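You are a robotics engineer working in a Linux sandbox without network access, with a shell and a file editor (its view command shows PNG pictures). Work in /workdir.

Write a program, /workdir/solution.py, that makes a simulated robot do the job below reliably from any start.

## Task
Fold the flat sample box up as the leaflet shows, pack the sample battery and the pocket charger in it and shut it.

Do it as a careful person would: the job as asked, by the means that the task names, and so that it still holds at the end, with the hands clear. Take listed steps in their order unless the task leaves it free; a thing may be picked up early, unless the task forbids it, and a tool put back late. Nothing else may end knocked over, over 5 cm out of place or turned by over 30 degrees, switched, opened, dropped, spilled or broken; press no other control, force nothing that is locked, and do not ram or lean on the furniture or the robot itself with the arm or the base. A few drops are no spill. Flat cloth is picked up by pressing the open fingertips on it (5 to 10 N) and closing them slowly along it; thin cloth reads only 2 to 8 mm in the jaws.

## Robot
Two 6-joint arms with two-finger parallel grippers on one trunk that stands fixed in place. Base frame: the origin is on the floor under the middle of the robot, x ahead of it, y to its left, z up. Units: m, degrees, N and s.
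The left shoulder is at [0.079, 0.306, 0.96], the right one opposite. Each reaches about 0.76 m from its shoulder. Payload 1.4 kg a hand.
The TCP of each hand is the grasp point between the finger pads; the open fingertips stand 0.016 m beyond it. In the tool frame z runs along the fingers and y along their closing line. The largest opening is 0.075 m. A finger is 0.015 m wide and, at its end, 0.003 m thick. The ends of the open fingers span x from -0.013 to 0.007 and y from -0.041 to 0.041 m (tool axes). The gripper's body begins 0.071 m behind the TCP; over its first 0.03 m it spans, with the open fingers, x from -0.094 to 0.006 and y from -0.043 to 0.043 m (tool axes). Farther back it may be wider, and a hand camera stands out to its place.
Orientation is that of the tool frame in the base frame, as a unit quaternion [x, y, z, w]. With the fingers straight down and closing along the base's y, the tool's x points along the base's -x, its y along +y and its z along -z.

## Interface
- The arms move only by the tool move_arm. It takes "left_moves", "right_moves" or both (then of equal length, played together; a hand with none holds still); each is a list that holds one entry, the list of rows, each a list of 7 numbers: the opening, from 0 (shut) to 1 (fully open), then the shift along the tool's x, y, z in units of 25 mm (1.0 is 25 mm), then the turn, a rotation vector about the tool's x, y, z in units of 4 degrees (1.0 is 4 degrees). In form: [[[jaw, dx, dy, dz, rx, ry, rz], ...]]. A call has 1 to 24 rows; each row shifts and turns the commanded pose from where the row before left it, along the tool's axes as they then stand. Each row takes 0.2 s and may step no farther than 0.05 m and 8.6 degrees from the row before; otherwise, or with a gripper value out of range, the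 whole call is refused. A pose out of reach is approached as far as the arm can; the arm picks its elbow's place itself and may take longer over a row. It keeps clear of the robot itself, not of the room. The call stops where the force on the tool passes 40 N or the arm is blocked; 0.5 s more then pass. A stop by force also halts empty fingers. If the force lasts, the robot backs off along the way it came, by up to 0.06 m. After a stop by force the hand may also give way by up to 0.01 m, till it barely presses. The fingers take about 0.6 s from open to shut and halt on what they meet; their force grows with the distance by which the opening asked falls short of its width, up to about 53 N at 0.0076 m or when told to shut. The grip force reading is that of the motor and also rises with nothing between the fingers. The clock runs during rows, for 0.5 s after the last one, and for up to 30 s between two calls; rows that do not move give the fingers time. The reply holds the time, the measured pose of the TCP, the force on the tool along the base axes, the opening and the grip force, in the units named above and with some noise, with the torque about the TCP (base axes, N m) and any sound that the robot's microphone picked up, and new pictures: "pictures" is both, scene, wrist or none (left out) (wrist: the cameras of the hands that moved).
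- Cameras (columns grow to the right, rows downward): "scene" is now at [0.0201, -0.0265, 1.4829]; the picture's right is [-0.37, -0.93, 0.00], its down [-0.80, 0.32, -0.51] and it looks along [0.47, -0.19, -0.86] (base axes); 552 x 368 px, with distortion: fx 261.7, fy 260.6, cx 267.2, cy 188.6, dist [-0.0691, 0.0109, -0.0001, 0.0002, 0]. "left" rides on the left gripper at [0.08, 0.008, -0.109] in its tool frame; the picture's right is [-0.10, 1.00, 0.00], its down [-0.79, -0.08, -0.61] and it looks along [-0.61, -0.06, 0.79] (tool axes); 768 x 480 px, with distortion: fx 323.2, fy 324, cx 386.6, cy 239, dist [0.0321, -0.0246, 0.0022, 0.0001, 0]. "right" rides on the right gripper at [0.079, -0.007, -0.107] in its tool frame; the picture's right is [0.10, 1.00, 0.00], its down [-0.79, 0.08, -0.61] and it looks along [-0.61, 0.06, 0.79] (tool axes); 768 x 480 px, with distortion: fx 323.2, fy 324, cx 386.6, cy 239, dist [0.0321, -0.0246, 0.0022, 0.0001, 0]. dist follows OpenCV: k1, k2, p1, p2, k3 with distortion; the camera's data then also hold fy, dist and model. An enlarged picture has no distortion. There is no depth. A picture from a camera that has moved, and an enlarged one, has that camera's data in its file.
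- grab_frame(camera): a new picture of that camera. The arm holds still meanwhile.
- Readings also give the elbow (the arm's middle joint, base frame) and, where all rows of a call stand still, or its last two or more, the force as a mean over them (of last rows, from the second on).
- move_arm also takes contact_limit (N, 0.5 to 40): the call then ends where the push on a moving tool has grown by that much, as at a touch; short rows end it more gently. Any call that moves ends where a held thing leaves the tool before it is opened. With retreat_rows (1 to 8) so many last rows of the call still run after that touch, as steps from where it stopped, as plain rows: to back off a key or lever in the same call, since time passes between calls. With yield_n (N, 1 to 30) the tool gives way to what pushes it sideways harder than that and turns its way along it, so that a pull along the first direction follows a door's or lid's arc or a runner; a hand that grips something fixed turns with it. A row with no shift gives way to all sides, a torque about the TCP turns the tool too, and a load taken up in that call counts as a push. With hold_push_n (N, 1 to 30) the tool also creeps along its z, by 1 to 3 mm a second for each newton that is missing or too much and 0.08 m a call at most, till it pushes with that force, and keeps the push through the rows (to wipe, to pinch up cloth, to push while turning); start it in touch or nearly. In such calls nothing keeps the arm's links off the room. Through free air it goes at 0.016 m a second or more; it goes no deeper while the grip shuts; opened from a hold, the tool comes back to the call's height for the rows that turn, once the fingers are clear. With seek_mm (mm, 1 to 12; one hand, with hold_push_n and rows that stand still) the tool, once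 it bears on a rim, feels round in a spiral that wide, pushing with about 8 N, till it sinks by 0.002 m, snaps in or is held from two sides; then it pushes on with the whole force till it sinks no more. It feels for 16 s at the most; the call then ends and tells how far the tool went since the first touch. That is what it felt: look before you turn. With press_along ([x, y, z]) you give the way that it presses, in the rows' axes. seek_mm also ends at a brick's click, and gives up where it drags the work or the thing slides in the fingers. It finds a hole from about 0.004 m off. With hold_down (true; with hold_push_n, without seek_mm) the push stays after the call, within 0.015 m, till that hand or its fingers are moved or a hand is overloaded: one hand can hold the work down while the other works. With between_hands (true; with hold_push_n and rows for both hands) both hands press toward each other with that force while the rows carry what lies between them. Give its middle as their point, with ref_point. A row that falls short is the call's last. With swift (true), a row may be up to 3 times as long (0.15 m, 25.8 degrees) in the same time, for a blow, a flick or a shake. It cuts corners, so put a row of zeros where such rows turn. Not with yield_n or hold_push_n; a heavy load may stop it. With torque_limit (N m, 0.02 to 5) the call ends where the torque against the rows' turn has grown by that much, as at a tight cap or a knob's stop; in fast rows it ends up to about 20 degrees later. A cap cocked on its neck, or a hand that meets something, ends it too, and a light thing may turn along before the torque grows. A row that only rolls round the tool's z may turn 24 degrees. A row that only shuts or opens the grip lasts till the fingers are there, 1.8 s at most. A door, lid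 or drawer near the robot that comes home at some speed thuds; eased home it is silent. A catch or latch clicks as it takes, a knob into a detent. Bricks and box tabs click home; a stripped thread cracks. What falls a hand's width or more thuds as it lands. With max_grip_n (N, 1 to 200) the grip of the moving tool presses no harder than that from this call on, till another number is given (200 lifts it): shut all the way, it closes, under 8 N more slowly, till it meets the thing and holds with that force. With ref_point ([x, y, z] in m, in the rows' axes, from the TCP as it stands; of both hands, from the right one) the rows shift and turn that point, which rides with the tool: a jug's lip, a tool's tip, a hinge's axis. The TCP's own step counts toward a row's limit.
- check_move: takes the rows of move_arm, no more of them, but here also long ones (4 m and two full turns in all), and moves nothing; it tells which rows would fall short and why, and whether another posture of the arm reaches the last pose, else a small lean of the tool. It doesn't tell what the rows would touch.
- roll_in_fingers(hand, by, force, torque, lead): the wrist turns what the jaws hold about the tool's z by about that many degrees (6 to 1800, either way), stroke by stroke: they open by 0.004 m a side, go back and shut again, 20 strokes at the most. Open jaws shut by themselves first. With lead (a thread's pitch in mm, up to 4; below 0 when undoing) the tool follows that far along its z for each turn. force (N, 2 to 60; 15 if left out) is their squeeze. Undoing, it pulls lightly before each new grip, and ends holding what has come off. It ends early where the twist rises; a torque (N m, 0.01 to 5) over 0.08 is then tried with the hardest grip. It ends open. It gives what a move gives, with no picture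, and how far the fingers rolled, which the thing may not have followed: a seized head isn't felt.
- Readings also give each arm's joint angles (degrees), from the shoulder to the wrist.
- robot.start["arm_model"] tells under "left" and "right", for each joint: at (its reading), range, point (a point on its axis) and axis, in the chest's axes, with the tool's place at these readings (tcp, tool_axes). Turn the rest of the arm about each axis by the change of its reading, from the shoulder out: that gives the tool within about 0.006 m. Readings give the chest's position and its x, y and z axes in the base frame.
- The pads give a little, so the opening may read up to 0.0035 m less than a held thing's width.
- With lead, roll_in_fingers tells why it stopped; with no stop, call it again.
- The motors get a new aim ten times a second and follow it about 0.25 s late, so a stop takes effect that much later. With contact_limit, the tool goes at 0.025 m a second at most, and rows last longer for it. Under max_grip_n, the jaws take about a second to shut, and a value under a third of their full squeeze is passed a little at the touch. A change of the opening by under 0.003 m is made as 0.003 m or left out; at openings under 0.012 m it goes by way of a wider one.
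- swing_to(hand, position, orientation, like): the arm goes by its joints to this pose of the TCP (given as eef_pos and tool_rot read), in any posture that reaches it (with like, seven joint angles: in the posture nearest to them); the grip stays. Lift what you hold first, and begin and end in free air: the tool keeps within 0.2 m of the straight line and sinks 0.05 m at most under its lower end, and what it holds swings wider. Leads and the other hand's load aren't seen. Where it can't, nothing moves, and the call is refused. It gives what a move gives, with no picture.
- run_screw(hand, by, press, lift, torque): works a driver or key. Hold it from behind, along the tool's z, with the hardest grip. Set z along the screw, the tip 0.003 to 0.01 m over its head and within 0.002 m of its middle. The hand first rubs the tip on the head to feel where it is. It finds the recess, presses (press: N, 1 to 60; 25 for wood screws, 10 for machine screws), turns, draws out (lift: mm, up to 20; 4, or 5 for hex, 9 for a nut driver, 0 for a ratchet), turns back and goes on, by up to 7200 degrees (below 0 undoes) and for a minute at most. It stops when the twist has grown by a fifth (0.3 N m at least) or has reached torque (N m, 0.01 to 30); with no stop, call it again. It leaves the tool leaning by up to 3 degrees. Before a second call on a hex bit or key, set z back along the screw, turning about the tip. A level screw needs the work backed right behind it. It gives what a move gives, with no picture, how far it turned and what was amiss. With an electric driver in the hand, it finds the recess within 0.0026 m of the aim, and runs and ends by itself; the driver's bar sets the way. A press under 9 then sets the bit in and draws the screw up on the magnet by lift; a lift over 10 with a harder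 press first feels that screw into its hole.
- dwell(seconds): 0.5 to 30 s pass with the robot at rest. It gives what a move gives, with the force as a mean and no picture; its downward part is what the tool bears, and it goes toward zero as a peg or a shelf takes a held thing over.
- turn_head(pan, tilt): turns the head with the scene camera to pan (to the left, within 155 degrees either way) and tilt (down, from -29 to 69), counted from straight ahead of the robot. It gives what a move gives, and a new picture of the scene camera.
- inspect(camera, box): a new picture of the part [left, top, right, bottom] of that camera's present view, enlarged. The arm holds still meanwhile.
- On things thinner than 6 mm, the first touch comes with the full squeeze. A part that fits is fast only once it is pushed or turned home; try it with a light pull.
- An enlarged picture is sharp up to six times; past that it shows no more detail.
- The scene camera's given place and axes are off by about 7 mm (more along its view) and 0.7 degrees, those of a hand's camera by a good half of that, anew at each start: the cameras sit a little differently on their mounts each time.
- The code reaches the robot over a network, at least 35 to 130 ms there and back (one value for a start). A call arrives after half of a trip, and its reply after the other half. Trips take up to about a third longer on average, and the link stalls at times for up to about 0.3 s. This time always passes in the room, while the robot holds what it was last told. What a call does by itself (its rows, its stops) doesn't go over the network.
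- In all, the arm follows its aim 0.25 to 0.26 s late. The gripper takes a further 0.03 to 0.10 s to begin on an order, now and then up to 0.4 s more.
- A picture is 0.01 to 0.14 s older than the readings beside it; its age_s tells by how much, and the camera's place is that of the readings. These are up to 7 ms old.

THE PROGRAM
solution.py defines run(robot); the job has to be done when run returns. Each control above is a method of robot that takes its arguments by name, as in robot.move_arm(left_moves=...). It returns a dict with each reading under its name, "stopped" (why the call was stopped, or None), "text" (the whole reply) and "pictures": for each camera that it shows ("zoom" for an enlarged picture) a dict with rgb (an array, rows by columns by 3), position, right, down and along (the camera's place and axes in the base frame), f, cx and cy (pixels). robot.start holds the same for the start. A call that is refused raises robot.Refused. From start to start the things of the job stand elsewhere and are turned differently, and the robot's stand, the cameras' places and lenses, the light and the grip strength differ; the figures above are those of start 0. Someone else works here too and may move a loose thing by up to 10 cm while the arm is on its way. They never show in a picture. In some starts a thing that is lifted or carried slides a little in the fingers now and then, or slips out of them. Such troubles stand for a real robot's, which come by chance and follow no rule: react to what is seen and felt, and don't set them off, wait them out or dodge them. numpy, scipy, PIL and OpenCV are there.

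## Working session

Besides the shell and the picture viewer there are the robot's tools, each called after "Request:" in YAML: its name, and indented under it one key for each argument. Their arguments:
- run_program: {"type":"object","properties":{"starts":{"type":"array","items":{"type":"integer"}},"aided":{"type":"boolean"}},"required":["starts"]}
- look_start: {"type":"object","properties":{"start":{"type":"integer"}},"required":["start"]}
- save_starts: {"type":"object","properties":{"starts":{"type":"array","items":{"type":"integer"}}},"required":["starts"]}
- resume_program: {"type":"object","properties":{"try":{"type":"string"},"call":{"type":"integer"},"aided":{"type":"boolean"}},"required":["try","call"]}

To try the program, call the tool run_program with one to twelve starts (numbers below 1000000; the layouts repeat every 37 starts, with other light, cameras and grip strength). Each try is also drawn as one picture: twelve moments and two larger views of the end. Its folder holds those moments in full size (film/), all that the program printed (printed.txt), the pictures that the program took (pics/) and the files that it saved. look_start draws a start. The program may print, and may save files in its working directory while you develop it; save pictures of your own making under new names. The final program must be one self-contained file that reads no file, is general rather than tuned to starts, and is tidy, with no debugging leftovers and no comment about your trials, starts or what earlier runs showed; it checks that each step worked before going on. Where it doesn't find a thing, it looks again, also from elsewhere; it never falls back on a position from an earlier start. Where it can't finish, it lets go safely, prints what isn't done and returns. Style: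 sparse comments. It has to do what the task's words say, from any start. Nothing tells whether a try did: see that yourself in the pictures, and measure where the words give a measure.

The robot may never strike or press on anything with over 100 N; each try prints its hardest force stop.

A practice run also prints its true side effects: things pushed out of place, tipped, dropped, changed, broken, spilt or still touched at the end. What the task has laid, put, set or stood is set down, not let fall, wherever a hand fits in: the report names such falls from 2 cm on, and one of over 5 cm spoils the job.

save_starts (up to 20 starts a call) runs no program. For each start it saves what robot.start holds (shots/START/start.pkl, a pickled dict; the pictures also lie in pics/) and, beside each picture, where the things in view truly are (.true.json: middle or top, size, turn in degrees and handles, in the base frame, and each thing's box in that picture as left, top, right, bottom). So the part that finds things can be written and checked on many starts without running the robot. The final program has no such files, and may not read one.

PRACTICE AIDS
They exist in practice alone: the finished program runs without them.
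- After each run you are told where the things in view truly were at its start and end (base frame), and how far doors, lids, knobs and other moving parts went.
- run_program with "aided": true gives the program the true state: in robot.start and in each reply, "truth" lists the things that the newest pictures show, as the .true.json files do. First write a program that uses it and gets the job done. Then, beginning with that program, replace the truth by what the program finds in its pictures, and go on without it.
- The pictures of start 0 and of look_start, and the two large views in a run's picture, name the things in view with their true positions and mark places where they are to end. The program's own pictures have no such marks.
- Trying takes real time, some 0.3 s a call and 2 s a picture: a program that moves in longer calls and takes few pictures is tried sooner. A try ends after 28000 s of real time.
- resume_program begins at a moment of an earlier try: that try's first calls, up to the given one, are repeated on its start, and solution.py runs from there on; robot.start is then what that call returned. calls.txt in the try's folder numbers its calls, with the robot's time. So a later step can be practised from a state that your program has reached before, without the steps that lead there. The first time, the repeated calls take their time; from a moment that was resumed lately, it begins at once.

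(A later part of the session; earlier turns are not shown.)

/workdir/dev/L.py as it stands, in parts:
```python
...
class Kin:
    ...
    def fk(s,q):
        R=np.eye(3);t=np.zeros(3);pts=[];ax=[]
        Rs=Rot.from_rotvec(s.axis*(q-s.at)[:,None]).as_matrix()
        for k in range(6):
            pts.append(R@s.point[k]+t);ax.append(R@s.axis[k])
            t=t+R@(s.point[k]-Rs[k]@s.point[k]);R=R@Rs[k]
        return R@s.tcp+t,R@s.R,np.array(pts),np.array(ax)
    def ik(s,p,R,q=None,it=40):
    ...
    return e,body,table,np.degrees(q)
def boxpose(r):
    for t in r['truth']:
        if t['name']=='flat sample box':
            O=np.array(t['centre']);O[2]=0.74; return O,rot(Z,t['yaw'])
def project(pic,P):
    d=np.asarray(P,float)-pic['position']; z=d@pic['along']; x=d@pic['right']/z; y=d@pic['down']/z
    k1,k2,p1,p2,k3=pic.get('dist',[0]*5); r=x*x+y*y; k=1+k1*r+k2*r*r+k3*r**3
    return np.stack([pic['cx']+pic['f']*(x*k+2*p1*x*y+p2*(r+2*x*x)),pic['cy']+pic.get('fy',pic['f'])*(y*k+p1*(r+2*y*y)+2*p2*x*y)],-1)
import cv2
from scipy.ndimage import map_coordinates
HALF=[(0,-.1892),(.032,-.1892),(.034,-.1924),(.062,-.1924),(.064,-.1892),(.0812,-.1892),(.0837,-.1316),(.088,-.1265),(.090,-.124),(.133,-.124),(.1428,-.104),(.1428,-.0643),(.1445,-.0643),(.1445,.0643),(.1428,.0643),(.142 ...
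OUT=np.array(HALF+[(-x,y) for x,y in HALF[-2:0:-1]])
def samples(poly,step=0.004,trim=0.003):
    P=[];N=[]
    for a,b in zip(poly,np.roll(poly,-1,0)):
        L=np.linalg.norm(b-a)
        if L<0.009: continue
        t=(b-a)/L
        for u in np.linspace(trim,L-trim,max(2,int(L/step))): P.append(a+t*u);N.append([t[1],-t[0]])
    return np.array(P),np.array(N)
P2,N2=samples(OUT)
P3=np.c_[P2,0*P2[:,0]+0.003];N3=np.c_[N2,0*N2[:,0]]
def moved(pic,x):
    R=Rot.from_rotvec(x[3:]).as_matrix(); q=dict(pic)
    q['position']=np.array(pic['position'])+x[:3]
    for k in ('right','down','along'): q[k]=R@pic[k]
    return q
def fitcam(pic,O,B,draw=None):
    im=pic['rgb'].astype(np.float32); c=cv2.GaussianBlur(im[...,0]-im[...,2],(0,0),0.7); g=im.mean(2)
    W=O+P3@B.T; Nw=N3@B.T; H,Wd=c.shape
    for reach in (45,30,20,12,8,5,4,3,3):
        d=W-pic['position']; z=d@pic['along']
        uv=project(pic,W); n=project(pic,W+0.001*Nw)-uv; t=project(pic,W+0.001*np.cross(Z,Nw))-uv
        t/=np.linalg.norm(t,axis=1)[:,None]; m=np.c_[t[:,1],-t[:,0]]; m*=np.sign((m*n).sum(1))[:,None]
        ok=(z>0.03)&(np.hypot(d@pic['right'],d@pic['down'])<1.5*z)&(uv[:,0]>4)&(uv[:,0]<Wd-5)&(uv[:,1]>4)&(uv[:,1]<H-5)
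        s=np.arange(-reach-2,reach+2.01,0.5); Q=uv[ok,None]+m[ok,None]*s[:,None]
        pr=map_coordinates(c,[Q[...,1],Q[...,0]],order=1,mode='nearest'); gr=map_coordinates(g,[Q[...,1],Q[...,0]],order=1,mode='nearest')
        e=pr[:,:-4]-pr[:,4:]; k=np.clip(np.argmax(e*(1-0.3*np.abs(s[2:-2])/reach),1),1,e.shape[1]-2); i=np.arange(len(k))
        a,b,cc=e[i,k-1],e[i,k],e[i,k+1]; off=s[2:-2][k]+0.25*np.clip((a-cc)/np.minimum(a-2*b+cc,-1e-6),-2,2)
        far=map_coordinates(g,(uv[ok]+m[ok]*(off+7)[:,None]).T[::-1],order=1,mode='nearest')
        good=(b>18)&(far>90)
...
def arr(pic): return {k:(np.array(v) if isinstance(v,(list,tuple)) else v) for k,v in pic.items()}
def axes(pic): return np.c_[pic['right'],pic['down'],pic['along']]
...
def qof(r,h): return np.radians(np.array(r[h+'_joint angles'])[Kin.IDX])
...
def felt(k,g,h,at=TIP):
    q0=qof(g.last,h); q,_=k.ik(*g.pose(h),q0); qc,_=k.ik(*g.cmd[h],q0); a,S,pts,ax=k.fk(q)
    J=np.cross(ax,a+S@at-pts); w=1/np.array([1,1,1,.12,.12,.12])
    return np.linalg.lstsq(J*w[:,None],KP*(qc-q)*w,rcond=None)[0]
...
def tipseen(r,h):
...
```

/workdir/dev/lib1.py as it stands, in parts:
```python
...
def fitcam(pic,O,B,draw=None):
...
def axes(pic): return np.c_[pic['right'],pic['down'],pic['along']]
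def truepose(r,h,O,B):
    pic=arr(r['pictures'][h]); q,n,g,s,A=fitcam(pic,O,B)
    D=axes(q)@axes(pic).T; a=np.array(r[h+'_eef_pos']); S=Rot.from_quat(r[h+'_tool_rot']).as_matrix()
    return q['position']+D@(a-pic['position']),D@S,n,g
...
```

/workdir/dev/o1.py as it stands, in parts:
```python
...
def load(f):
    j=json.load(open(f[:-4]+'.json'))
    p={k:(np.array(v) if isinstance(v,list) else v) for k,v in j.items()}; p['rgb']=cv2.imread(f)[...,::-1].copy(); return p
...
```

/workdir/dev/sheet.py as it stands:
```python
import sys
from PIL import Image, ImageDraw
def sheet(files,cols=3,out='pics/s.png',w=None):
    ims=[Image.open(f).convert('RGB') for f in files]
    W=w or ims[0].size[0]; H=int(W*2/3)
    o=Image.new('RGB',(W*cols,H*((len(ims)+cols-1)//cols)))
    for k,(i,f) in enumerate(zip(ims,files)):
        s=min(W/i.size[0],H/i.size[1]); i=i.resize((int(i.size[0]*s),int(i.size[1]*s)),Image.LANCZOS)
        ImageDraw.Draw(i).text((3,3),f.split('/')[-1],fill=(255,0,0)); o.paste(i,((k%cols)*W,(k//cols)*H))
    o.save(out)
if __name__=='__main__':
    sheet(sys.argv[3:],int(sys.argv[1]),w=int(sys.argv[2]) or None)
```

```bash
cd /workdir
cat > dev/an9.py <<'E'
import sys,pickle;sys.path.insert(0,'dev')
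from L import *
from scipy.optimize import least_squares
start,log=pickle.load(open('runs/015_start17/cal.pkl','rb'))
D=pickle.load(open('dev/cal_fit.pkl','rb'))[1:]
K={h:Kin(start,h) for h in ('left','right')}
O=np.array([0.475,-0.108,0.74])
off={'left':np.array([5.98,1.49,10.96])-[5.9,-.4,14.4],'right':np.array([4.85,1.57,17.39])-[5.9,-.4,14.4]}
V=[];prev={}
for i,l,p,R,n,g,A in D:
    _,h,(cp,cR),r=l; k=K[h]; pic=arr(r['pictures'][h])
    a=np.array(r[h+'_eef_pos']);S=Rot.from_quat(r[h+'_tool_rot']).as_matrix()
    q,_=k.ik(a,S,qof(r,h)); qc,_=k.ik(cp,cR,q)
    _,_,pts,ax=k.fk(q)
    com=[(1.2,(pts[1]+pts[2])/2,1),(1.0,(pts[2]+pts[3])/2,2),(0.45,pts[4],3),(0.4,pts[5],4),(0.7,a+S@[-0.04,0,-0.1],5),(0.1,pic['position'],5)]
    tau=np.array([sum(np.cross(c-pts[j],[0,0,-9.81*m])@ax[j] for m,c,u in com if u>=j) for j in range(6)])
    Dm=R@axes(pic).T; T=Dm@S; at=p+Dm@(a-pic['position'])+T@off[h]/1e3
    e=np.r_[at-a,Rot.from_matrix(Dm).as_rotvec()]
    l_=at-p; M=np.eye(6); M[:3,3:]=-np.cross(l_,np.eye(3)).T; C=M@np.linalg.inv(A)@M.T*0.4**2
    V.append(dict(h=h,e=e,C=C,J=np.r_[np.cross(ax,a-pts).T,ax.T],tau=tau,a=a,S=S,dir=np.sign(q-prev.get(h,q)),q=q,err=qc-q,pts=pts,cam=p)); prev[h]=q
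for h in K:
    W=[v for v in V if v['h']==h]
    for use in ('','b','bc','bcs','bcse','bcsl','cs','csl'):
        def des(v):
            J=v['J'];X=[J];s=[.03]*6
            X.append(np.r_[np.zeros((3,3)),v['S']]); s+=[.008]*3
            X.append(np.r_[v['S'],np.zeros((3,3))]); s+=[.001]*3
            X.append(np.r_[np.cross(Z,v['a']-O),Z][:,None]); s+=[.005]
            if 'b' in use: X.append(np.r_[np.eye(3),np.zeros((3,3))]); s+=[.01]*3
            if 'c' in use: X.append((J*v['tau'])[:,1:5]); s+=[.003,.003,.01,.01]
            if 's' in use: X.append((J*np.tanh(v['tau']/[1,1,1,.05,.05,.02]))[:,4:]); s+=[.01]*2
            if 'e' in use: X.append(J*np.sign(v['err'])); s+=[.01]*6
            if 'l' in use: X.append(np.r_[np.array([v['pts'][2]-v['pts'][1],v['pts'][3]-v['pts'][2],v['a']-v['pts'][3]]).T,np.zeros((3,3))]); s+=[.02]*3
            return np.hstack(X),np.array(s)
        s=des(W[0])[1]; H=np.diag(1/s**2); b=0
        for v in W:
            X=des(v)[0]; Ci=np.linalg.inv(v['C']+np.diag([.0008]*3+[.003]*3)**2); H=H+X.T@Ci@X; b=b+X.T@Ci@v['e']
        x=np.linalg.solve(H,b); E=np.array([v['e']-des(v)[0]@x for v in W])
        print(h,use,'res',(np.sqrt((E[:,:3]**2).mean(0))*1e3).round(2),np.degrees(E[:,3:].std(0)).round(2),'q',np.degrees(x[:6]).round(1),'cam',np.degrees(x[6:9]).round(1),(x[9:12]*1e3).round(1),'rest',(x[12:]*1e3).round(1))
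    print('meas sd',np.median([np.sqrt(np.diag(v['C']))*1e3 for v in W],0))
E
python3 dev/an9.py
```

```text
left  res [2.08 2.06 1.58] [0.21 0.23 0.39] q [-0.9 -0.3  1.7 -2.  -3.3 -0.5] cam [-0.1 -0.1  0.1] [ 0.2 -0.4 -4.8] rest [-3.2]
left b res [1.02 1.3  1.07] [0.18 0.2  0.34] q [-0.8  0.9 -0.2 -1.6 -3.3 -0.7] cam [-0.1  0.2 -0. ] [-0.3  0.4 -1.9] rest [ 0.4 -6.2  6.1  1.7]
left bc res [0.98 1.27 1.06] [0.16 0.16 0.34] q [-0.8 -0.1 -0.1 -1.6 -3.3 -0.6] cam [-0.1  0.2 -0. ] [-0.2  0.4 -0.7] rest [ 0.4 -5.5  5.8  0.4  0.7  0.5  4.2 12.6]
left bcs res [0.99 1.29 1.08] [0.15 0.16 0.3 ] q [-0.8 -0.2 -0.  -1.6 -3.3 -0.6] cam [-0.1  0.2 -0. ] [-0.1  0.4 -0.7] rest [ 0.3 -5.2  5.7  0.3  0.7  0.3  4.2  6.1  1.3  3. ]
left bcse res [0.99 1.21 1.05] [0.14 0.15 0.29] q [-0.8 -0.1 -0.  -1.6 -3.3 -0.6] cam [-0.1  0.2 -0. ] [-0.4  0.5 -0.4] rest [ 0.3 -5.3  6.2  0.8  0.7  0.2  4.9  6.8 -0.2  2.6 -0.9 -0.1  0.2  0.1 -1.4 -1.1]
left bcsl res [0.93 1.06 1.04] [0.14 0.17 0.3 ] q [-0.8  0.   0.3 -1.7 -3.3 -0.6] cam [-0.   0.3 -0. ] [-0.1  0.4  0.1] rest [ 0.3 -2.7  3.8  0.7  0.6 -0.3  3.6  4.5  2.   3.1 -7.1 -7.  -9.8]
left cs res [1.85 1.98 1.33] [0.2  0.23 0.32] q [-0.8 -2.1  2.1 -2.  -3.2 -0.4] cam [-0.1 -0.  -0. ] [ 0.4  0.2 -2.1] rest [-4.8  1.8  0.1  1.7  4.1  2.7  4. ]
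left csl res [0.96 1.09 1.06] [0.13 0.19 0.3 ] q [-0.9 -0.5  1.  -1.8 -3.2 -0.6] cam [-0.   0.2 -0. ] [-0.2  0.4 -0.4] rest [ -2.7   0.9  -1.4   3.2   2.4   3.1   3.3 -14.5 -14.4 -14. ]
meas sd [0.2538 0.2791 0.187  0.765  1.2102 0.8956]
right  res [2.77 2.22 2.54] [0.18 0.34 0.47] q [ 0.3 -1.8  3.1 -3.7 -1.3  0.2] cam [ 0.1  0.  -0. ] [ 0.5  0.2 -4. ] rest [-8.7]
right b res [1.21 1.35 1.62] [0.18 0.33 0.44] q [-0.3  0.1  0.1 -3.  -1.4  0.1] cam [ 0.   0.2 -0.1] [ 0.   0.5 -1.4] rest [ -0.6 -12.6  -1.8   2.9]
right bc res [1.15 1.32 1.54] [0.19 0.31 0.44] q [-0.4 -0.3  0.  -3.3 -1.4  0.1] cam [ 0.   0.2 -0.1] [ 0.2  0.5 -0.1] rest [ -0.6 -12.6  -1.7   3.3   0.4   0.8   9.    7.4]
right bcs res [1.14 1.3  1.54] [0.19 0.3  0.41] q [-0.4 -0.4  0.1 -3.2 -1.5  0.1] cam [ 0.   0.3 -0.1] [ 0.3  0.5 -0.1] rest [ -0.6 -12.4  -1.5   3.3   0.5   0.6   8.7  -4.6   3.6   3. ]
right bcse res [1.12 1.24 1.55] [0.21 0.29 0.36] q [-0.5 -0.2  0.  -3.2 -1.4  0.1] cam [ 0.   0.3 -0.1] [ 0.2  0.6 -0.2] rest [ -0.7 -12.8  -1.7   3.5   0.4   0.5   8.4  -7.4   3.6   2.7  -1.4  -0.8   0.    0.5  -1.4  -2.6]
right bcsl res [1.11 1.21 1.61] [0.19 0.29 0.41] q [-0.4 -0.3  0.2 -3.2 -1.4  0.1] cam [ 0.   0.3 -0.1] [ 0.3  0.5 -0.1] rest [ -0.6 -10.5  -0.7   1.2   0.4  -0.1   8.3  -4.6   3.5   3.   -1.1  -8.3  -5.3]
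right cs res [2.29 2.01 1.75] [0.27 0.41 0.42] q [ 0.2 -3.9  3.2 -3.7 -1.5  0.1] cam [ 0.   0.2 -0.1] [ 0.4  0.4 -1.3] rest [-10.6   2.6   0.1   7.5   0.5   4.1   4. ]
right csl res [1.15 1.53 1.95] [0.2  0.31 0.41] q [ 0.2 -1.4  1.8 -3.4 -1.5  0.1] cam [ 0.   0.3 -0. ] [ 0.   0.2 -1. ] rest [ -9.8   1.   -1.9   7.7   0.4   3.1   3.4 -16.7 -23.8 -13.3]
meas sd [0.2202 0.2424 0.1917 0.7661 1.0059 0.6847]
```

```bash
cd /workdir
cat > dev/core.py <<'E'
import numpy as np
import cv2
from scipy.ndimage import map_coordinates
from scipy.spatial.transform import Rotation as Rot
np.set_printoptions(precision=4,suppress=True,linewidth=200)
X,Y,Z=np.eye(3)
TABLE=0.74
DOWN=np.diag([-1.,1,-1])
KP=np.array([80,80,80,10,10,10.])
TIP=np.array([0,0,0.016])
HANDS=('left','right')
def vec(*a): return np.array(a,float)
def unit(v): return np.asarray(v,float)/np.linalg.norm(v)
def expm(v): return cv2.Rodrigues(np.asarray(v,float))[0]
def logm(R): return Rot.from_matrix(R).as_rotvec()
def rot(axis,deg): return expm(unit(axis)*np.radians(deg))
def sc(a): return np.sin(np.radians(a)),np.cos(np.radians(a))
def tool(az,tilt=0,roll=0): return rot(Z,az)@rot(Y,-tilt)@DOWN@rot(Z,roll)
def cross(a,b):
    a,b=np.asarray(a),np.asarray(b)
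    return np.stack([a[...,1]*b[...,2]-a[...,2]*b[...,1],a[...,2]*b[...,0]-a[...,0]*b[...,2],a[...,0]*b[...,1]-a[...,1]*b[...,0]],-1)
def project(pic,P):
    d=np.asarray(P,float)-pic['position']; z=np.maximum(d@pic['along'],1e-3); x=d@pic['right']/z; y=d@pic['down']/z
    k1,k2,p1,p2,k3=pic.get('dist',[0]*5); r=x*x+y*y; k=1+k1*r+k2*r*r+k3*r**3
    return np.stack([pic['cx']+pic['f']*(x*k+2*p1*x*y+p2*(r+2*x*x)),pic['cy']+pic.get('fy',pic['f'])*(y*k+p1*(r+2*y*y)+2*p2*x*y)],-1)
class Arm:
    IDX=[0,1,3,4,5,6]
    def __init__(s,start,name):
        m=start['arm_model'][name]; i=s.IDX; s.name=name; s.side=1 if name=='left' else -1
        chest=vec(0,0,0.96)
        s.at=np.radians(np.array(m['at'])[i]); s.axis=np.array([unit(a) for a in np.array(m['axis'])[i]])
        s.point=np.array(m['point'])[i]+chest; s.lim=np.radians(np.array(m['range'])[i])
        s.tcp=np.array(m['tcp'])+chest; s.R0=Rot.from_matrix(np.array(m['tool_axes']).T).as_matrix()
        s.err=np.zeros(9); s.cov=np.diag([.012,.012,.012,.04,.04,.015,.008,.008,.005])**2; s.eye=np.zeros(3)
        s.read(start); s.cmd=(s.p,s.R); s.jaw=min(1,s.width/0.075); s.aim=s.q
    def read(s,r):
        s.p=np.array(r[s.name+'_eef_pos']); s.R=Rot.from_quat(r[s.name+'_tool_rot']).as_matrix(); s.width=r[s.name+'_grip_width']
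        s.q=s.ik(s.p,s.R,np.radians(np.array(r[s.name+'_joint angles'])[s.IDX]))[0]
    def fk(s,q):
        R=np.eye(3);t=np.zeros(3);pts=np.empty((6,3));ax=np.empty((6,3))
        for k in range(6):
            pts[k]=R@s.point[k]+t;ax[k]=R@s.axis[k]
            R=R@expm(s.axis[k]*(q[k]-s.at[k])); t=pts[k]-R@s.point[k]
        return R@s.tcp+t,R@s.R0,pts,ax
    def ik(s,p,R,q,it=40):
        for _ in range(it):
            a,S,pts,ax=s.fk(q); e=np.r_[p-a,0.2*logm(R@S.T)]
            if e@e<1e-9: break
            J=np.r_[cross(ax,a-pts).T,0.2*ax.T]
            d=np.linalg.solve(J.T@J+1e-5*np.eye(6),J.T@e)
            q=np.clip(q+d*min(1,0.4/np.abs(d).max()),s.lim[:,0],s.lim[:,1])
        return q,np.linalg.norm(e)
    def real(s,q=None):
        p,R,pts,ax=s.fk((s.q if q is None else q)+s.err[:6])
        return p+R@TIP+s.err[6:],R
    def solve(s,tip,R,seed=None):
        if seed is None:
            az=np.arctan2(tip[1]-0.3*s.side,tip[0]-0.06); seed=np.r_[az,np.radians([50,70,50,90,0])]
        q,e=s.ik(tip-R@TIP-s.err[6:],R,seed)
        return q-s.err[:6],e
    def jac(s,q,at):
        a,S,pts,ax=s.fk(q+s.err[:6]); return np.r_[cross(ax,a+S@(TIP+at)-pts).T,ax.T]
    def felt(s,at=(0,0,0)):
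        qc=s.ik(*s.cmd,s.q)[0]; w=1/vec(1,1,1,.12,.12,.12)
        return np.linalg.lstsq(s.jac(s.q,at)[:3].T*w[:,None],KP*(qc-s.q)*w,rcond=None)[0]
    def learn(s,tip,R,C):
        p,S=s.real(); H=np.c_[s.jac(s.q,np.zeros(3)),np.eye(6)[:,:3]]; e=np.r_[tip-p,logm(R@S.T)]
        G=s.cov@H.T@np.linalg.inv(H@s.cov@H.T+C+np.diag([.001]*3+[.007]*3)**2)
        s.err=s.err+G@e; s.cov=s.cov-G@H@s.cov
        return e
class P:
    def __init__(s,point,R,jaw=None,force=(0,0,0),at=(0,0,0)):
        s.at=np.asarray(at,float); s.tip=np.asarray(point,float)-R@s.at; s.R=R; s.jaw=jaw; s.force=np.asarray(force,float)
class Rig:
    def __init__(s,robot):
        s.robot=robot; s.last=robot.start; s.arm={h:Arm(robot.start,h) for h in HANDS}
    def take(s,r):
        s.last=r
        for a in s.arm.values(): a.read(r)
        return r
    def rows(s,a,way,step,turn):
        p,R=a.cmd; out=[]
        for w in way:
            if isinstance(w,P):
                a.aim,e=a.solve(w.tip,w.R,a.aim)
                if e>0.002: print('UNREACHABLE',a.name,e)
                q=a.aim+a.jac(a.aim,w.at)[:3].T@w.force/KP; jaw=w.jaw
            else: q,jaw=w; a.aim=q
            if jaw is not None: a.jaw=jaw
            t,S,_,_=a.fk(q); rv=logm(R.T@S)
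            n=max(1,int(np.ceil(max(np.linalg.norm(t-p)/step,np.degrees(np.linalg.norm(rv))/turn)-1e-9)))
            for i in range(n):
                out.append([a.jaw,*(R.T@(t-p)/n/0.025),*(np.degrees(rv)/n/4)]); R=R@expm(rv/n)
            p,R=t,S
        a.cmd=(p,R)
        return out
    def go(s,left=None,right=None,step=0.04,turn=8,pictures=None,**kw):
        rows={h:s.rows(s.arm[h],w if isinstance(w,list) else [w],step,turn) for h,w in zip(HANDS,(left,right)) if w}
        n=max(map(len,rows.values()))
        for h in rows: rows[h]+=[[s.arm[h].jaw,0,0,0,0,0,0]]*(n-len(rows[h]))
        for i in range(0,n,24):
            a={h+'_moves':[[[float(v) for v in x] for x in r[i:i+24]]] for h,r in rows.items()}
            if pictures and i+24>=n: a['pictures']=pictures
            r=s.take(s.robot.move_arm(**a,**kw)); bad=False
            for h in rows:
                short=[k for k in r if k.startswith(h+' hand')]
                if short or r['stopped']:
                    print('STOP',h,r['stopped'],[(k,r[k]) for k in short]); a=s.arm[h]; a.cmd=(a.p,a.R); a.aim=a.q; bad=True
            if bad: break
        return s.last
    def swing(s,h,w,lift=0.04,n=6):
        a=s.arm[h]; q=a.solve(w.tip,w.R)[0]; out=[]
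        for u in np.linspace(0,1,n+1)[1:]:
            p,R=a.real(a.aim+(q-a.aim)*u); out.append(P(p+Z*lift*np.sin(np.pi*u),R,w.jaw))
        return out
def hand_balls(w=0.0):
    B=[]
    for z,x,r in ((-.012,-.002,.009),(-.03,-.012,.013),(-.055,-.028,.02)):
        for y in (-1,1): B.append([x,y*(w/2+0.002),z,r])
    for z in (-.107,-.135):
        for x in (-.074,-.044,-.014):
            for y in (-.023,.023): B.append([x,y,z,.024])
    B+=[[.03,0,-.14,.014],[.055,0,-.14,.014],[.088,0,-.135,.027]]
    return np.array(B)
def balls(a,q,w=0.0):
    p,R,pts,ax=a.fk(q+a.err[:6]); H=hand_balls(w); H[:,:3]=p+R@TIP+H[:,:3]@R.T
    L=[[*pts[3],.04],[*pts[4],.036],[*pts[5],.036],[*(pts[4]-ax[4]*0.04),.04]]+[[*(pts[3]+(pts[2]-pts[3])*u),.04] for u in (.25,.5,.75,1)]
    B=np.r_[H,L]; B[:,:3]+=a.err[6:]
    return B
def gap(A,B): return (np.linalg.norm(A[:,None,:3]-B[None,:,:3],axis=2)-A[:,3:]-B[:,3]).min()
def trunk_gap(B):
    dx=B[:,0]-0.166;dz=B[:,2]-0.868
    return (np.hypot(np.maximum(dx,0),np.maximum(dz,0))+np.minimum(np.maximum(dx,dz),0)-B[:,3]).min()
def table_gap(B): return (B[6:,2]-TABLE-B[6:,3]).min()
E
python3 - <<'E'
s=open('/workdir/dev/lib1.py').read()
a=s[s.index('HALF='):s.index('def truepose')]; b=s[s.index('def ray'):]
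open('/workdir/dev/aid.py','w').write(a+b+'''
def boxpose(r):
    for t in r['truth']:
        if t['name']=='flat sample box':
            O=np.array(t['centre']);O[2]=0.74; return O,rot(Z,t['yaw'])
def tell(r,tag=''):
    out=[]
    for t in r.get('truth',[]):
        n=t['name'].replace('flat sample box','').strip()
        if n=='': out.insert(0,f"box {t['centre']} yaw {t['yaw']} tilt {t.get('tilt')}")
        elif 'now' in t and abs(t['now'])>0.4: out.append(f"{n}={t['now']}")
    print('  T',tag,'; '.join(out))
def measure(g,h,O,B):
    a=g.arm[h]; pic=arr(g.last['pictures'][h]); p,R=a.real(); D=R@a.R.T
    guess=dict(pic); guess['position']=p-R@(TIP+a.eye)+D@(pic['position']-a.p)
    for k in ('right','down','along'): guess[k]=D@pic[k]
    q,n,good,sd,A=fitcam(guess,O,B); E=axes(q)@axes(guess).T
    tip=q['position']+E@(p-guess['position']); M=np.eye(6); M[:3,3:]=-np.cross(tip-q['position'],np.eye(3)).T
    return tip,E@R,M@np.linalg.inv(A+1e-3*np.eye(6))@M.T*0.16,n,good
def park(g,h): return P([0.27,0.5*g.arm[h].side,0.96],tool(20*g.arm[h].side),0)
def calibrate(g,O,B):
    for h in HANDS:
        a=g.arm[h]; sg=a.side; shots=[]
        for d,az,tilt in (((-0.05,0.14,0.07),-30,0),((-0.08,0.04,0.06),-75,30),((0.06,0.03,0.07),-60,15)):
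            g.go(**{h:g.swing(h,P(vec(O[0]+d[0],O[1]+0.04+sg*d[1],TABLE+d[2]),tool(sg*az,tilt),1))},pictures='wrist',step=0.045)
            t=tipseen(g.last,h)
            if t is not None: shots.append(t[0]-vec(.0059,-.0004,.0144)); a.eye=np.median(shots,0)
            tip,R,C,n,good=measure(g,h,O,B); e=a.learn(tip,R,C)
            print('cal',h,n,good,(e[:3]*1e3).round(1),np.degrees(e[3:]).round(1),(a.eye*1e3).round(1))
        g.go(**{h:g.swing(h,park(g,h))},step=0.045)
def begin(robot):
    g=Rig(robot); g.go(left=park(g,'left'),right=park(g,'right'),max_grip_n=15)
    O,B=boxpose(robot.turn_head(pan=0,tilt=60)); calibrate(g,O,B)
    for h in HANDS: print('CAL',repr(h),':',(g.arm[h].err.round(5).tolist(),g.arm[h].eye.round(5).tolist()))
    return g,O,B
def state(g,h,O,B,tag='',at=(0,0,0)):
    a=g.arm[h]; p,R=a.real(); print(tag,h[0],'tip mm',((p+R@np.array(at)-O)@B*1e3).round(1),'F',(a.felt(at)@B).round(1),'w',a.width)
def snap(g,tag='',zoom=None):
    if zoom is None: r=g.robot.grab_frame(camera='scene')
    else: r=g.robot.inspect(camera='scene',box=zoom)
    tell(r,tag); return r
def check(g,L,Rr,tag=''):
    out=[];Bs=[]
    for h,w in zip(HANDS,(L,Rr)):
        a=g.arm[h]; q,e=a.solve(w.tip,w.R); b=balls(a,q,(w.jaw or 0)*0.075); Bs.append(b)
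        out.append(f"{h[0]} e{e*1e3:.0f} q{np.degrees(q).round().astype(int)} trunk {trunk_gap(b)*1e3:.0f} tab {table_gap(b)*1e3:.0f}")
    print(tag,*out,'gap %.0f'%(gap(*Bs)*1e3))
class Fake:
    def __init__(s,k=17):
        import pickle; s.start=pickle.load(open(f'/workdir/shots/{k}/start.pkl','rb'))
''')
E
cat dev/core.py dev/aid.py > dev/L.py; cat > dev/t1.py <<'E'
import sys;sys.path.insert(0,'dev')
from L import *
g=Rig(Fake()); O=vec(0.44,-0.06,0.74);B=rot(Z,-6)
for hp,haz,ht in (((-0.03,0.055),-45,10),((-0.03,0.055),-90,20),((-0.03,0.055),-140,20)):
  for az,tilt,roll in ((30,30,0),(50,35,30),(50,35,-30)):
    for th in (-14,50,120):
        s,c=sc(th); check(g,P(O+B@vec(*hp,0.003),tool(haz,ht)),P(O+B@vec(-0.0865-0.046*c,-0.04,0.046*s),tool(az,tilt,roll)),(haz,az,roll,th))
E
python3 dev/t1.py
```

```text
(-45, 30, 0, -14) l e0 q[40 55 73 41 89 -4] trunk 145 tab 87 r e0 q[ 43  24 144 -17  97  12] trunk -12 tab 35 gap 48
(-45, 30, 0, 50) l e0 q[40 55 73 41 89 -4] trunk 145 tab 87 r e0 q[ 41  15 140  -4  95   9] trunk 3 tab 81 gap 31
(-45, 30, 0, 120) l e0 q[40 55 73 41 89 -4] trunk 145 tab 87 r e0 q[ 34  20 130   0  92   4] trunk 55 tab 86 gap 5
(-45, 50, 30, -14) l e0 q[40 55 73 41 89 -4] trunk 145 tab 87 r e0 q[ 34  25 149 -28  81  17] trunk -11 tab 29 gap 65
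(-45, 50, 30, 50) l e0 q[40 55 73 41 89 -4] trunk 145 tab 87 r e0 q[ 32  14 145 -13  80  15] trunk 4 tab 75 gap 58
(-45, 50, 30, 120) l e0 q[40 55 73 41 89 -4] trunk 145 tab 87 r e0 q[ 26  20 133  -7  76  10] trunk 56 tab 80 gap 25
(-45, 50, -30, -14) l e0 q[40 55 73 41 89 -4] trunk 145 tab 87 r e0 q[ 43  24 151 -30  86 -35] trunk 45 tab 29 gap 72
(-45, 50, -30, 50) l e0 q[40 55 73 41 89 -4] trunk 145 tab 87 r e0 q[ 41  13 147 -15  85 -37] trunk 62 tab 75 gap 58
(-45, 50, -30, 120) l e0 q[40 55 73 41 89 -4] trunk 145 tab 87 r e0 q[ 34  18 138 -10  81 -44] trunk 114 tab 80 gap 29
(-90, 30, 0, -14) l e0 q[ 38  50  85  33  74 -50] trunk 203 tab 73 r e0 q[ 43  24 144 -17  97  12] trunk -12 tab 35 gap 42
(-90, 30, 0, 50) l e0 q[ 38  50  85  33  74 -50] trunk 203 tab 73 r e0 q[ 41  15 140  -4  95   9] trunk 3 tab 81 gap 36
(-90, 30, 0, 120) l e0 q[ 38  50  85  33  74 -50] trunk 203 tab 73 r e0 q[ 34  20 130   0  92   4] trunk 55 tab 86 gap 2
(-90, 50, 30, -14) l e0 q[ 38  50  85  33  74 -50] trunk 203 tab 73 r e0 q[ 34  25 149 -28  81  17] trunk -11 tab 29 gap 49
(-90, 50, 30, 50) l e0 q[ 38  50  85  33  74 -50] trunk 203 tab 73 r e0 q[ 32  14 145 -13  80  15] trunk 4 tab 75 gap 46
(-90, 50, 30, 120) l e0 q[ 38  50  85  33  74 -50] trunk 203 tab 73 r e0 q[ 26  20 133  -7  76  10] trunk 56 tab 80 gap 32
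(-90, 50, -30, -14) l e0 q[ 38  50  85  33  74 -50] trunk 203 tab 73 r e0 q[ 43  24 151 -30  86 -35] trunk 45 tab 29 gap 60
(-90, 50, -30, 50) l e0 q[ 38  50  85  33  74 -50] trunk 203 tab 73 r e0 q[ 41  13 147 -15  85 -37] trunk 62 tab 75 gap 52
(-90, 50, -30, 120) l e0 q[ 38  50  85  33  74 -50] trunk 203 tab 73 r e0 q[ 34  18 138 -10  81 -44] trunk 114 tab 80 gap 19
(-140, 30, 0, -14) l e481 q[ 34  40 102  45  71 118] trunk 136 tab 81 r e0 q[ 43  24 144 -17  97  12] trunk -12 tab 35 gap -10
(-140, 30, 0, 50) l e481 q[ 34  40 102  45  71 118] trunk 136 tab 81 r e0 q[ 41  15 140  -4  95   9] trunk 3 tab 81 gap -14
(-140, 30, 0, 120) l e481 q[ 34  40 102  45  71 118] trunk 136 tab 81 r e0 q[ 34  20 130   0  92   4] trunk 55 tab 86 gap -24
(-140, 50, 30, -14) l e481 q[ 34  40 102  45  71 118] trunk 136 tab 81 r e0 q[ 34  25 149 -28  81  17] trunk -11 tab 29 gap 14
(-140, 50, 30, 50) l e481 q[ 34  40 102  45  71 118] trunk 136 tab 81 r e0 q[ 32  14 145 -13  80  15] trunk 4 tab 75 gap 2
(-140, 50, 30, 120) l e481 q[ 34  40 102  45  71 118] trunk 136 tab 81 r e0 q[ 26  20 133  -7  76  10] trunk 56 tab 80 gap 13
(-140, 50, -30, -14) l e481 q[ 34  40 102  45  71 118] trunk 136 tab 81 r e0 q[ 43  24 151 -30  86 -35] trunk 45 tab 29 gap 12
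(-140, 50, -30, 50) l e481 q[ 34  40 102  45  71 118] trunk 136 tab 81 r e0 q[ 41  13 147 -15  85 -37] trunk 62 tab 75 gap 1
(-140, 50, -30, 120) l e481 q[ 34  40 102  45  71 118] trunk 136 tab 81 r e0 q[ 34  18 138 -10  81 -44] trunk 114 tab 80 gap -17
```

```bash
cd /workdir && cat > dev/e7.py <<'E'
def run(robot):
    g,O,B=begin(robot); L,Rr=g.arm['left'],g.arm['right']
    H=tool(-70,15); p=O+B@vec(-0.01,0.04,0.003)
    g.go(left=g.swing('left',P(p+Z*0.03,H,0)))
    g.go(left=[P(p,H,force=(0,0,-6))]*2,step=0.015)
    g.go(left=[P(p+vec(-0.035,0,0),H,force=(-2,0,-6))]*3,step=0.01)
    p=L.real()[0]; g.go(left=[P(p,H),P(p+Z*0.03,H)]); O,B=boxpose(snap(g,'dragged'))
    p=O+B@vec(-0.025,0.055,0.003)
    g.go(left=[P(p+Z*0.02,H),P(p,H),P(p,H,force=(0,0,-20)),P(p,H,force=(0,0,-20))],step=0.015); state(g,'left',O,B)
    T=tool(50,35,-30)
    def at(th,r=0.046): s,c=sc(th); return P(O+B@vec(-0.0865-r*c,-0.035,0.0015+r*s),T,0)
    g.go(right=g.swing('right',P(O+B@vec(-0.18,-0.035,0.04),T,0)))
    g.go(right=[P(O+B@vec(-0.175,-0.035,-0.015),T),at(-18,0.055)],step=0.015); state(g,'right',O,B); snap(g)
    th=-18
    for top,back in ((20,-18),(45,-18),(75,0),(105,30),(135,60)):
        while th<top:
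            g.go(right=[at(th+7.5),at(th+15)],step=0.01); th+=15; state(g,'right',O,B,th); snap(g)
        way=[at(t) for t in np.arange(th,back-1,-10)]; th=back
        g.go(right=way+[at(back,0.055)],step=0.015); snap(g,'RELEASED')
    robot.dwell(seconds=15); snap(g,'later')
E
cat dev/core.py dev/aid.py dev/e7.py > solution.py
```

```text
(no output)
```

Request:
run_program:
  starts: [11]
  aided: true

```text
start 11: the program ran to its end; ended at 104 s after 89 calls; force stops 0; side effects: sb box is still touched; picture: runs/017_start11/film.png
truly, at the start (base frame, m): flat sample box middle [0.477, -0.061, 0.741], turned -6.0 degrees; sample battery middle [0.59, 0.262, 0.748], turned 86.0 degrees; flat sample box inside top [0.477, -0.059, 0.743], turned -6.0 degrees; pocket charger middle [0.574, -0.478, 0.749], turned 84.0 degrees; flat sample box left front ear middle [0.352, -0.142, 0.741], turned to -0.0 degrees (shut 90.0, open 0.0); flat sample box inner wall middle [0.461, -0.22, 0.741], turned to -0.0 degrees (shut 90.0, open 0.0); flat sample box wall top middle [0.464, -0.189, 0.741], turned to -0.0 degrees (shut 90.0, open 0.0); flat sample box front wall middle [0.467, -0.156, 0.741], turned to -0.0 degrees (shut 90.0, open 0.0); flat sample box left side middle [0.361, -0.05, 0.741], turned to -0.0 degrees (shut 90.0, open 0.0); flat sample box right front ear middle [0.582, -0.165, 0.741], turned to -0.0 degrees (shut 90.0, open 0.0); flat sample box left back ear middle [0.371, 0.043, 0.741], turned to 0.0 degrees (shut 90.0, open 0.0); flat sample box back wall middle [0.486, 0.034, 0.741], turned to -0.0 degrees (shut 90.0, open 0.0); flat sample box right side middle [0.592, -0.073, 0.741], turned to -0.0 degrees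 (shut 90.0, open 0.0); flat sample box lid flap middle [0.504, 0.21, 0.741], turned to -0.0 degrees (shut 90.0, open 0.0); flat sample box left lid wing middle [0.393, 0.138, 0.741], turned to 0.0 degrees (shut 90.0, open 0.0); flat sample box right back ear middle [0.601, 0.02, 0.741], turned to 0.0 degrees (shut 90.0, open 0.0)
truly, at the end (base frame, m): flat sample box middle [0.464, -0.063, 0.741], turned -5.0 degrees; sample battery middle [0.59, 0.262, 0.748], turned 86.0 degrees; flat sample box inside top [0.464, -0.061, 0.743], turned -5.0 degrees; pocket charger middle [0.574, -0.478, 0.749], turned 84.0 degrees; flat sample box back wall middle [0.473, 0.032, 0.741], turned to 0.0 degrees (shut 90.0, open 0.0); flat sample box left side middle [0.348, -0.052, 0.741], turned to 0.0 degrees (shut 90.0, open 0.0); flat sample box left front ear middle [0.34, -0.144, 0.742], turned to 0.4 degrees (shut 90.0, open 0.0); flat sample box left back ear middle [0.357, 0.04, 0.742], turned to 1.2 degrees (shut 90.0, open 0.0); flat sample box lid middle [0.481, 0.122, 0.742], turned to -0.0 degrees (shut 90.0, open 0.0); flat sample box front wall middle [0.454, -0.158, 0.742], turned to 0.9 degrees (shut 90.0, open 0.0); flat sample box right back ear middle [0.587, 0.018, 0.742], turned to 0.0 degrees (shut 90.0, open 0.0); flat sample box left lid wing middle [0.379, 0.135, 0.742], turned to 0.0 degrees (shut 90.0, open 0.0); flat sample box right side middle [0.579, -0.074, 0.742], turned to 0.8 degrees (shut 90.0, open 0.0); flat sample box wall top middle [0.451, -0.191, 0.742], turned to -0.0 degrees (shut 90.0, open 0.0); flat sample box inner wall middle [0.448, -0.222, 0.743], turned to -0.0 degrees (shut 90.0, open 0.0); flat sample box right lid wing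 middle [0.584, 0.116, 0.742], turned to 0.0 degrees (shut 90.0, open 0.0)
truly, parts that move: flat sample box left front ear turns from 90 (shut) to 0 (open) degrees: -0 at the start, -0 to 0.4 on the way, 0.4 at the end; flat sample box inner wall turns from 90 (shut) to 0 (open) degrees: -0 at the start, -0 to -0 on the way, -0 at the end; flat sample box wall top turns from 90 (shut) to 0 (open) degrees: -0 at the start, -0 to -0 on the way, -0 at the end; flat sample box front wall turns from 90 (shut) to 0 (open) degrees: -0 at the start, -0 to 1.3 on the way, 0.9 at the end; flat sample box left side turns from 90 (shut) to 0 (open) degrees: -0 at the start, -14.8 to 6.1 on the way, 0 at the end; flat sample box right front ear turns from 90 (shut) to 0 (open) degrees: -0 at the start, -0 to -0 on the way, 0 at the end; flat sample box left back ear turns from 90 (shut) to 0 (open) degrees: 0 at the start, 0 to 2.1 on the way, 1.2 at the end; flat sample box back wall turns from 90 (shut) to 0 (open) degrees: -0 at the start, -1 to -0 on the way, 0 at the end
-36.9   11. ] F [-1.4 -1.   3.3] w 0.0
  T  box [0.464, -0.063, 0.741] yaw -5.0 tilt 0; left back ear=1.2; front wall=0.9; right side=0.8
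30 r tip mm [-126.   -36.9   23.2] F [-0.5 -0.4  1.3] w 0.0
  T  box [0.464, -0.063, 0.741] yaw -5.0 tilt 0; left back ear=1.2; front wall=0.9; right side=0.8
45 r tip mm [-120.  -37.   31.] F [-1.4 -1.6  3.5] w 0.0
  T  box [0.464, -0.063, 0.741] yaw -5.0 tilt 0; left back ear=1.2; front wall=0.9; right side=0.8
60 r tip mm [-111.   -36.8   38.3] F [-1.2 -1.   2.7] w 0.0
  T  box [0.464, -0.063, 0.741] yaw -5.0 tilt 0; left back ear=1.2; front wall=0.9; right side=0.8
75 r tip mm [-99.  -36.3  44.2] F [-1.  -0.9  1.8] w 0.0
  T  box [0.464, -0.063, 0.741] yaw -5.0 tilt 0; left back ear=1.2; front wall=0.9; right side=0.8
90 r tip mm [-86.3 -35.4  47.9] F [-0.2 -0.3 -0.2] w 0.0
  T  box [0.464, -0.063, 0.741] yaw -5.0 tilt 0; left back ear=1.2; front wall=0.9; right side=0.8
105 r tip mm [-74.3 -33.7  46.6] F [-0.3  0.1 -0. ] w 0.0
  T  box [0.464, -0.063, 0.741] yaw -5.0 tilt 0; left back ear=1.2; front wall=0.9; right side=0.8
  T RELEASED box [0.464, -0.063, 0.741] yaw -5.0 tilt 0; left back ear=1.2; front wall=0.9; right side=0.8
45 r tip mm [-119.5  -35.2   31.7] F [-1.4 -1.4  3.4] w 0.0
  T  box [0.464, -0.063, 0.741] yaw -5.0 tilt 0; left back ear=1.2; front wall=0.9; right side=0.8
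60 r tip mm [-110.8  -37.    37.8] F [-1.6 -1.6  3.6] w 0.0
  T  box [0.464, -0.063, 0.741] yaw -5.0 tilt 0; left back ear=1.2; front wall=0.9; right side=0.8
75 r tip mm [-99.  -36.1  44.3] F [-0.8 -0.5  1.5] w 0.0
  T  box [0.464, -0.063, 0.741] yaw -5.0 tilt 0; left back ear=1.2; front wall=0.9; right side=0.8
90 r tip mm [-86.4 -34.7  47.6] F [-0.3 -0.3  0.2] w 0.0
  T  box [0.464, -0.063, 0.741] yaw -5.0 tilt 0; left back ear=1.2; front wall=0.9; right side=0.8
105 r tip mm [-75.5 -36.2  46.4] F [ 0.2  0.1 -1.1] w 0.0
  T  box [0.464, -0.063, 0.741] yaw -5.0 tilt 0; left back ear=1.2; front wall=0.9; right side=0.8
120 r tip mm [-63.9 -36.   40.4] F [-0.7 -0.4  0.8] w 0.0
  T  box [0.464, -0.063, 0.741] yaw -5.0 tilt 0; left back ear=1.2; front wall=0.9; right side=0.8
135 r tip mm [-54.5 -36.6  32.4] F [-0.5 -0.2  0.9] w 0.0
  T  box [0.464, -0.063, 0.741] yaw -5.0 tilt 0; front wall=0.9; left back ear=1.2; right side=0.8
  T RELEASED box [0.464, -0.063, 0.741] yaw -5.0 tilt 0; left back ear=1.2; front wall=0.9; right side=0.8
  T later box [0.464, -0.063, 0.741] yaw -5.0 tilt 0; left back ear=1.2; front wall=0.9; right side=0.8
```

```bash
cd /workdir && head -30 runs/017_start11/printed.txt | cut -c1-200; ls runs/017_start11/pics | tr '\n' ' '; python3 dev/sheet.py 3 552 $(ls runs/017_start11/pics/*scene.png | sed -n '3,8p')
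```

```text
cal left 234 255 [3.1 3.5 0.6] [ 3.4 -1.4  1.3] [2.6 2.  3.3]
cal left 173 173 [-2.5  3.7 -1.5] [0.6 0.8 0.4] [2.6 1.9 3.3]
UNREACHABLE left 0.0038257775929074417
cal left 170 170 [-4.5 -3.3 -2. ] [-0.1  0.  -0. ] [2.6 1.9 3.4]
UNREACHABLE left 0.03410680298909928
UNREACHABLE left 0.009367121603360024
UNREACHABLE left 0.03315134641003331
cal right 205 212 [ -1.8 -10.2   2.4] [-1.7  4.7 -3.4] [-1.2 -2.7  6.4]
cal right 178 178 [-2.9 -1.3 -3.1] [-0.2  0.4 -0.4] [-1.1 -2.6  6.5]
cal right 172 177 [-5.8  1.2 -6.3] [-0.3  0.7  0.1] [-1.1 -2.7  6.6]
CAL 'left' : ([0.01869, 0.0062, -0.00123, 0.00591, 0.0675, 0.041, 0.0027, 0.00044, 0.00134], [0.00257, 0.00194, 0.00338])
CAL 'right' : ([-0.00386, 0.02506, -0.0131, 0.0785, 0.00256, 0.04954, 0.01434, -0.00312, 0.00259], [-0.00108, -0.00271, 0.00658])
  T dragged box [0.463, -0.063, 0.742] yaw -6.0 tilt 0
 l tip mm [-25.3  55.    2.1] F [  0.1  -0.1 -19.9] w 0.0
 r tip mm [-144.3  -36.3  -16.2] F [ 2.1  1.3 -4. ] w 0.0
  T  box [0.463, -0.063, 0.741] yaw -6.0 tilt 0
-3 r tip mm [-144.1  -37.4   -7.8] F [ 0.2 -1.7  3.5] w 0.0
  T  box [0.463, -0.063, 0.741] yaw -6.0 tilt 0; left side=5.1
12 r tip mm [-144.1  -38.3    2.1] F [-0.7 -2.5  5.9] w 0.0
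  T  box [0.463, -0.063, 0.741] yaw -6.0 tilt 0; left side=6.1
27 r tip mm [-141.   -40.3   13.3] F [ 0.6 -1.   3.3] w 0.0
  T  box [0.463, -0.063, 0.741] yaw -6.0 tilt 0; left side=0.6
  T RELEASED box [0.463, -0.063, 0.744] yaw -5.0 tilt 2; left side=-14.4; back wall=-1.0; left back ear=2.0; front wall=1.3; right side=0.8
-3 r tip mm [-130.9  -33.     5.4] F [ 3.7  3.6 -9.8] w 0.0
  T  box [0.463, -0.063, 0.742] yaw -6.0 tilt 0; back wall=-0.5; left side=-4.0; left back ear=2.0; front wall=0.9; right side=0.8
12 r tip mm [-131.5  -35.2    9.5] F [-1.5 -1.2  3.1] w 0.0
  T  box [0.463, -0.063, 0.741] yaw -6.0 tilt 0; left back ear=1.2; front wall=0.9; right side=0.8
27 r tip mm [-128.8  -36.6   19. ] F [-1.9 -1.6  4.2] w 0.0
  T  box [0.463, -0.063, 0.741] yaw -6.0 tilt 0; left back ear=1.2; front wall=0.9; right side=0.8
42 r tip mm [-122.3  -36.7   29.5] F [-1.2 -0.9  2.6] w 0.0
000_left.json 000_left.png 000_right.json 000_right.png 000_scene.json 000_scene.png 002_scene.json 002_scene.png 003_left.json 003_left.png 004_left.json 004_left.png 006_left.json 006_left.png 009_right.json 009_right.png 010_right.json 010_right.png 012_right.json 012_right.png 020_scene.json 020_scene.png 025_scene.json 025_scene.png 027_scene.json 027_scene.png 029_scene.json 029_scene.png 031_scene.json 031_scene.png 033_scene.json 033_scene.png 035_scene.json 035_scene.png 037_scene.json 037_scene.png 039_scene.json 039_scene.png 041_scene.json 041_scene.png 043_scene.json 043_scene.png 045_scene.json 045_scene.png 047_scene.json 047_scene.png 049_scene.json 049_scene.png 051_scene.json 051_scene.png 053_scene.json 053_scene.png 055_scene.json 055_scene.png 057_scene.json 057_scene.png 059_scene.json 059_scene.png 061_scene.json 061_scene.png 063_scene.json 063_scene.png 065_scene.json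 065_scene.png 067_scene.json 067_scene.png 069_scene.json 069_scene.png 071_scene.json 071_scene.png 073_scene.json 073_scene.png 075_scene.json 075_scene.png 077_scene.json 077_scene.png 079_scene.json 079_scene.png 081_scene.json 081_scene.png 083_scene.json 083_scene.png 085_scene.json 085_scene.png 087_scene.json 087_scene.png 089_scene.json 089_scene.png 091_scene.json 091_scene.png 093_scene.json 093_scene.png 096_scene.json 096_scene.png 
```

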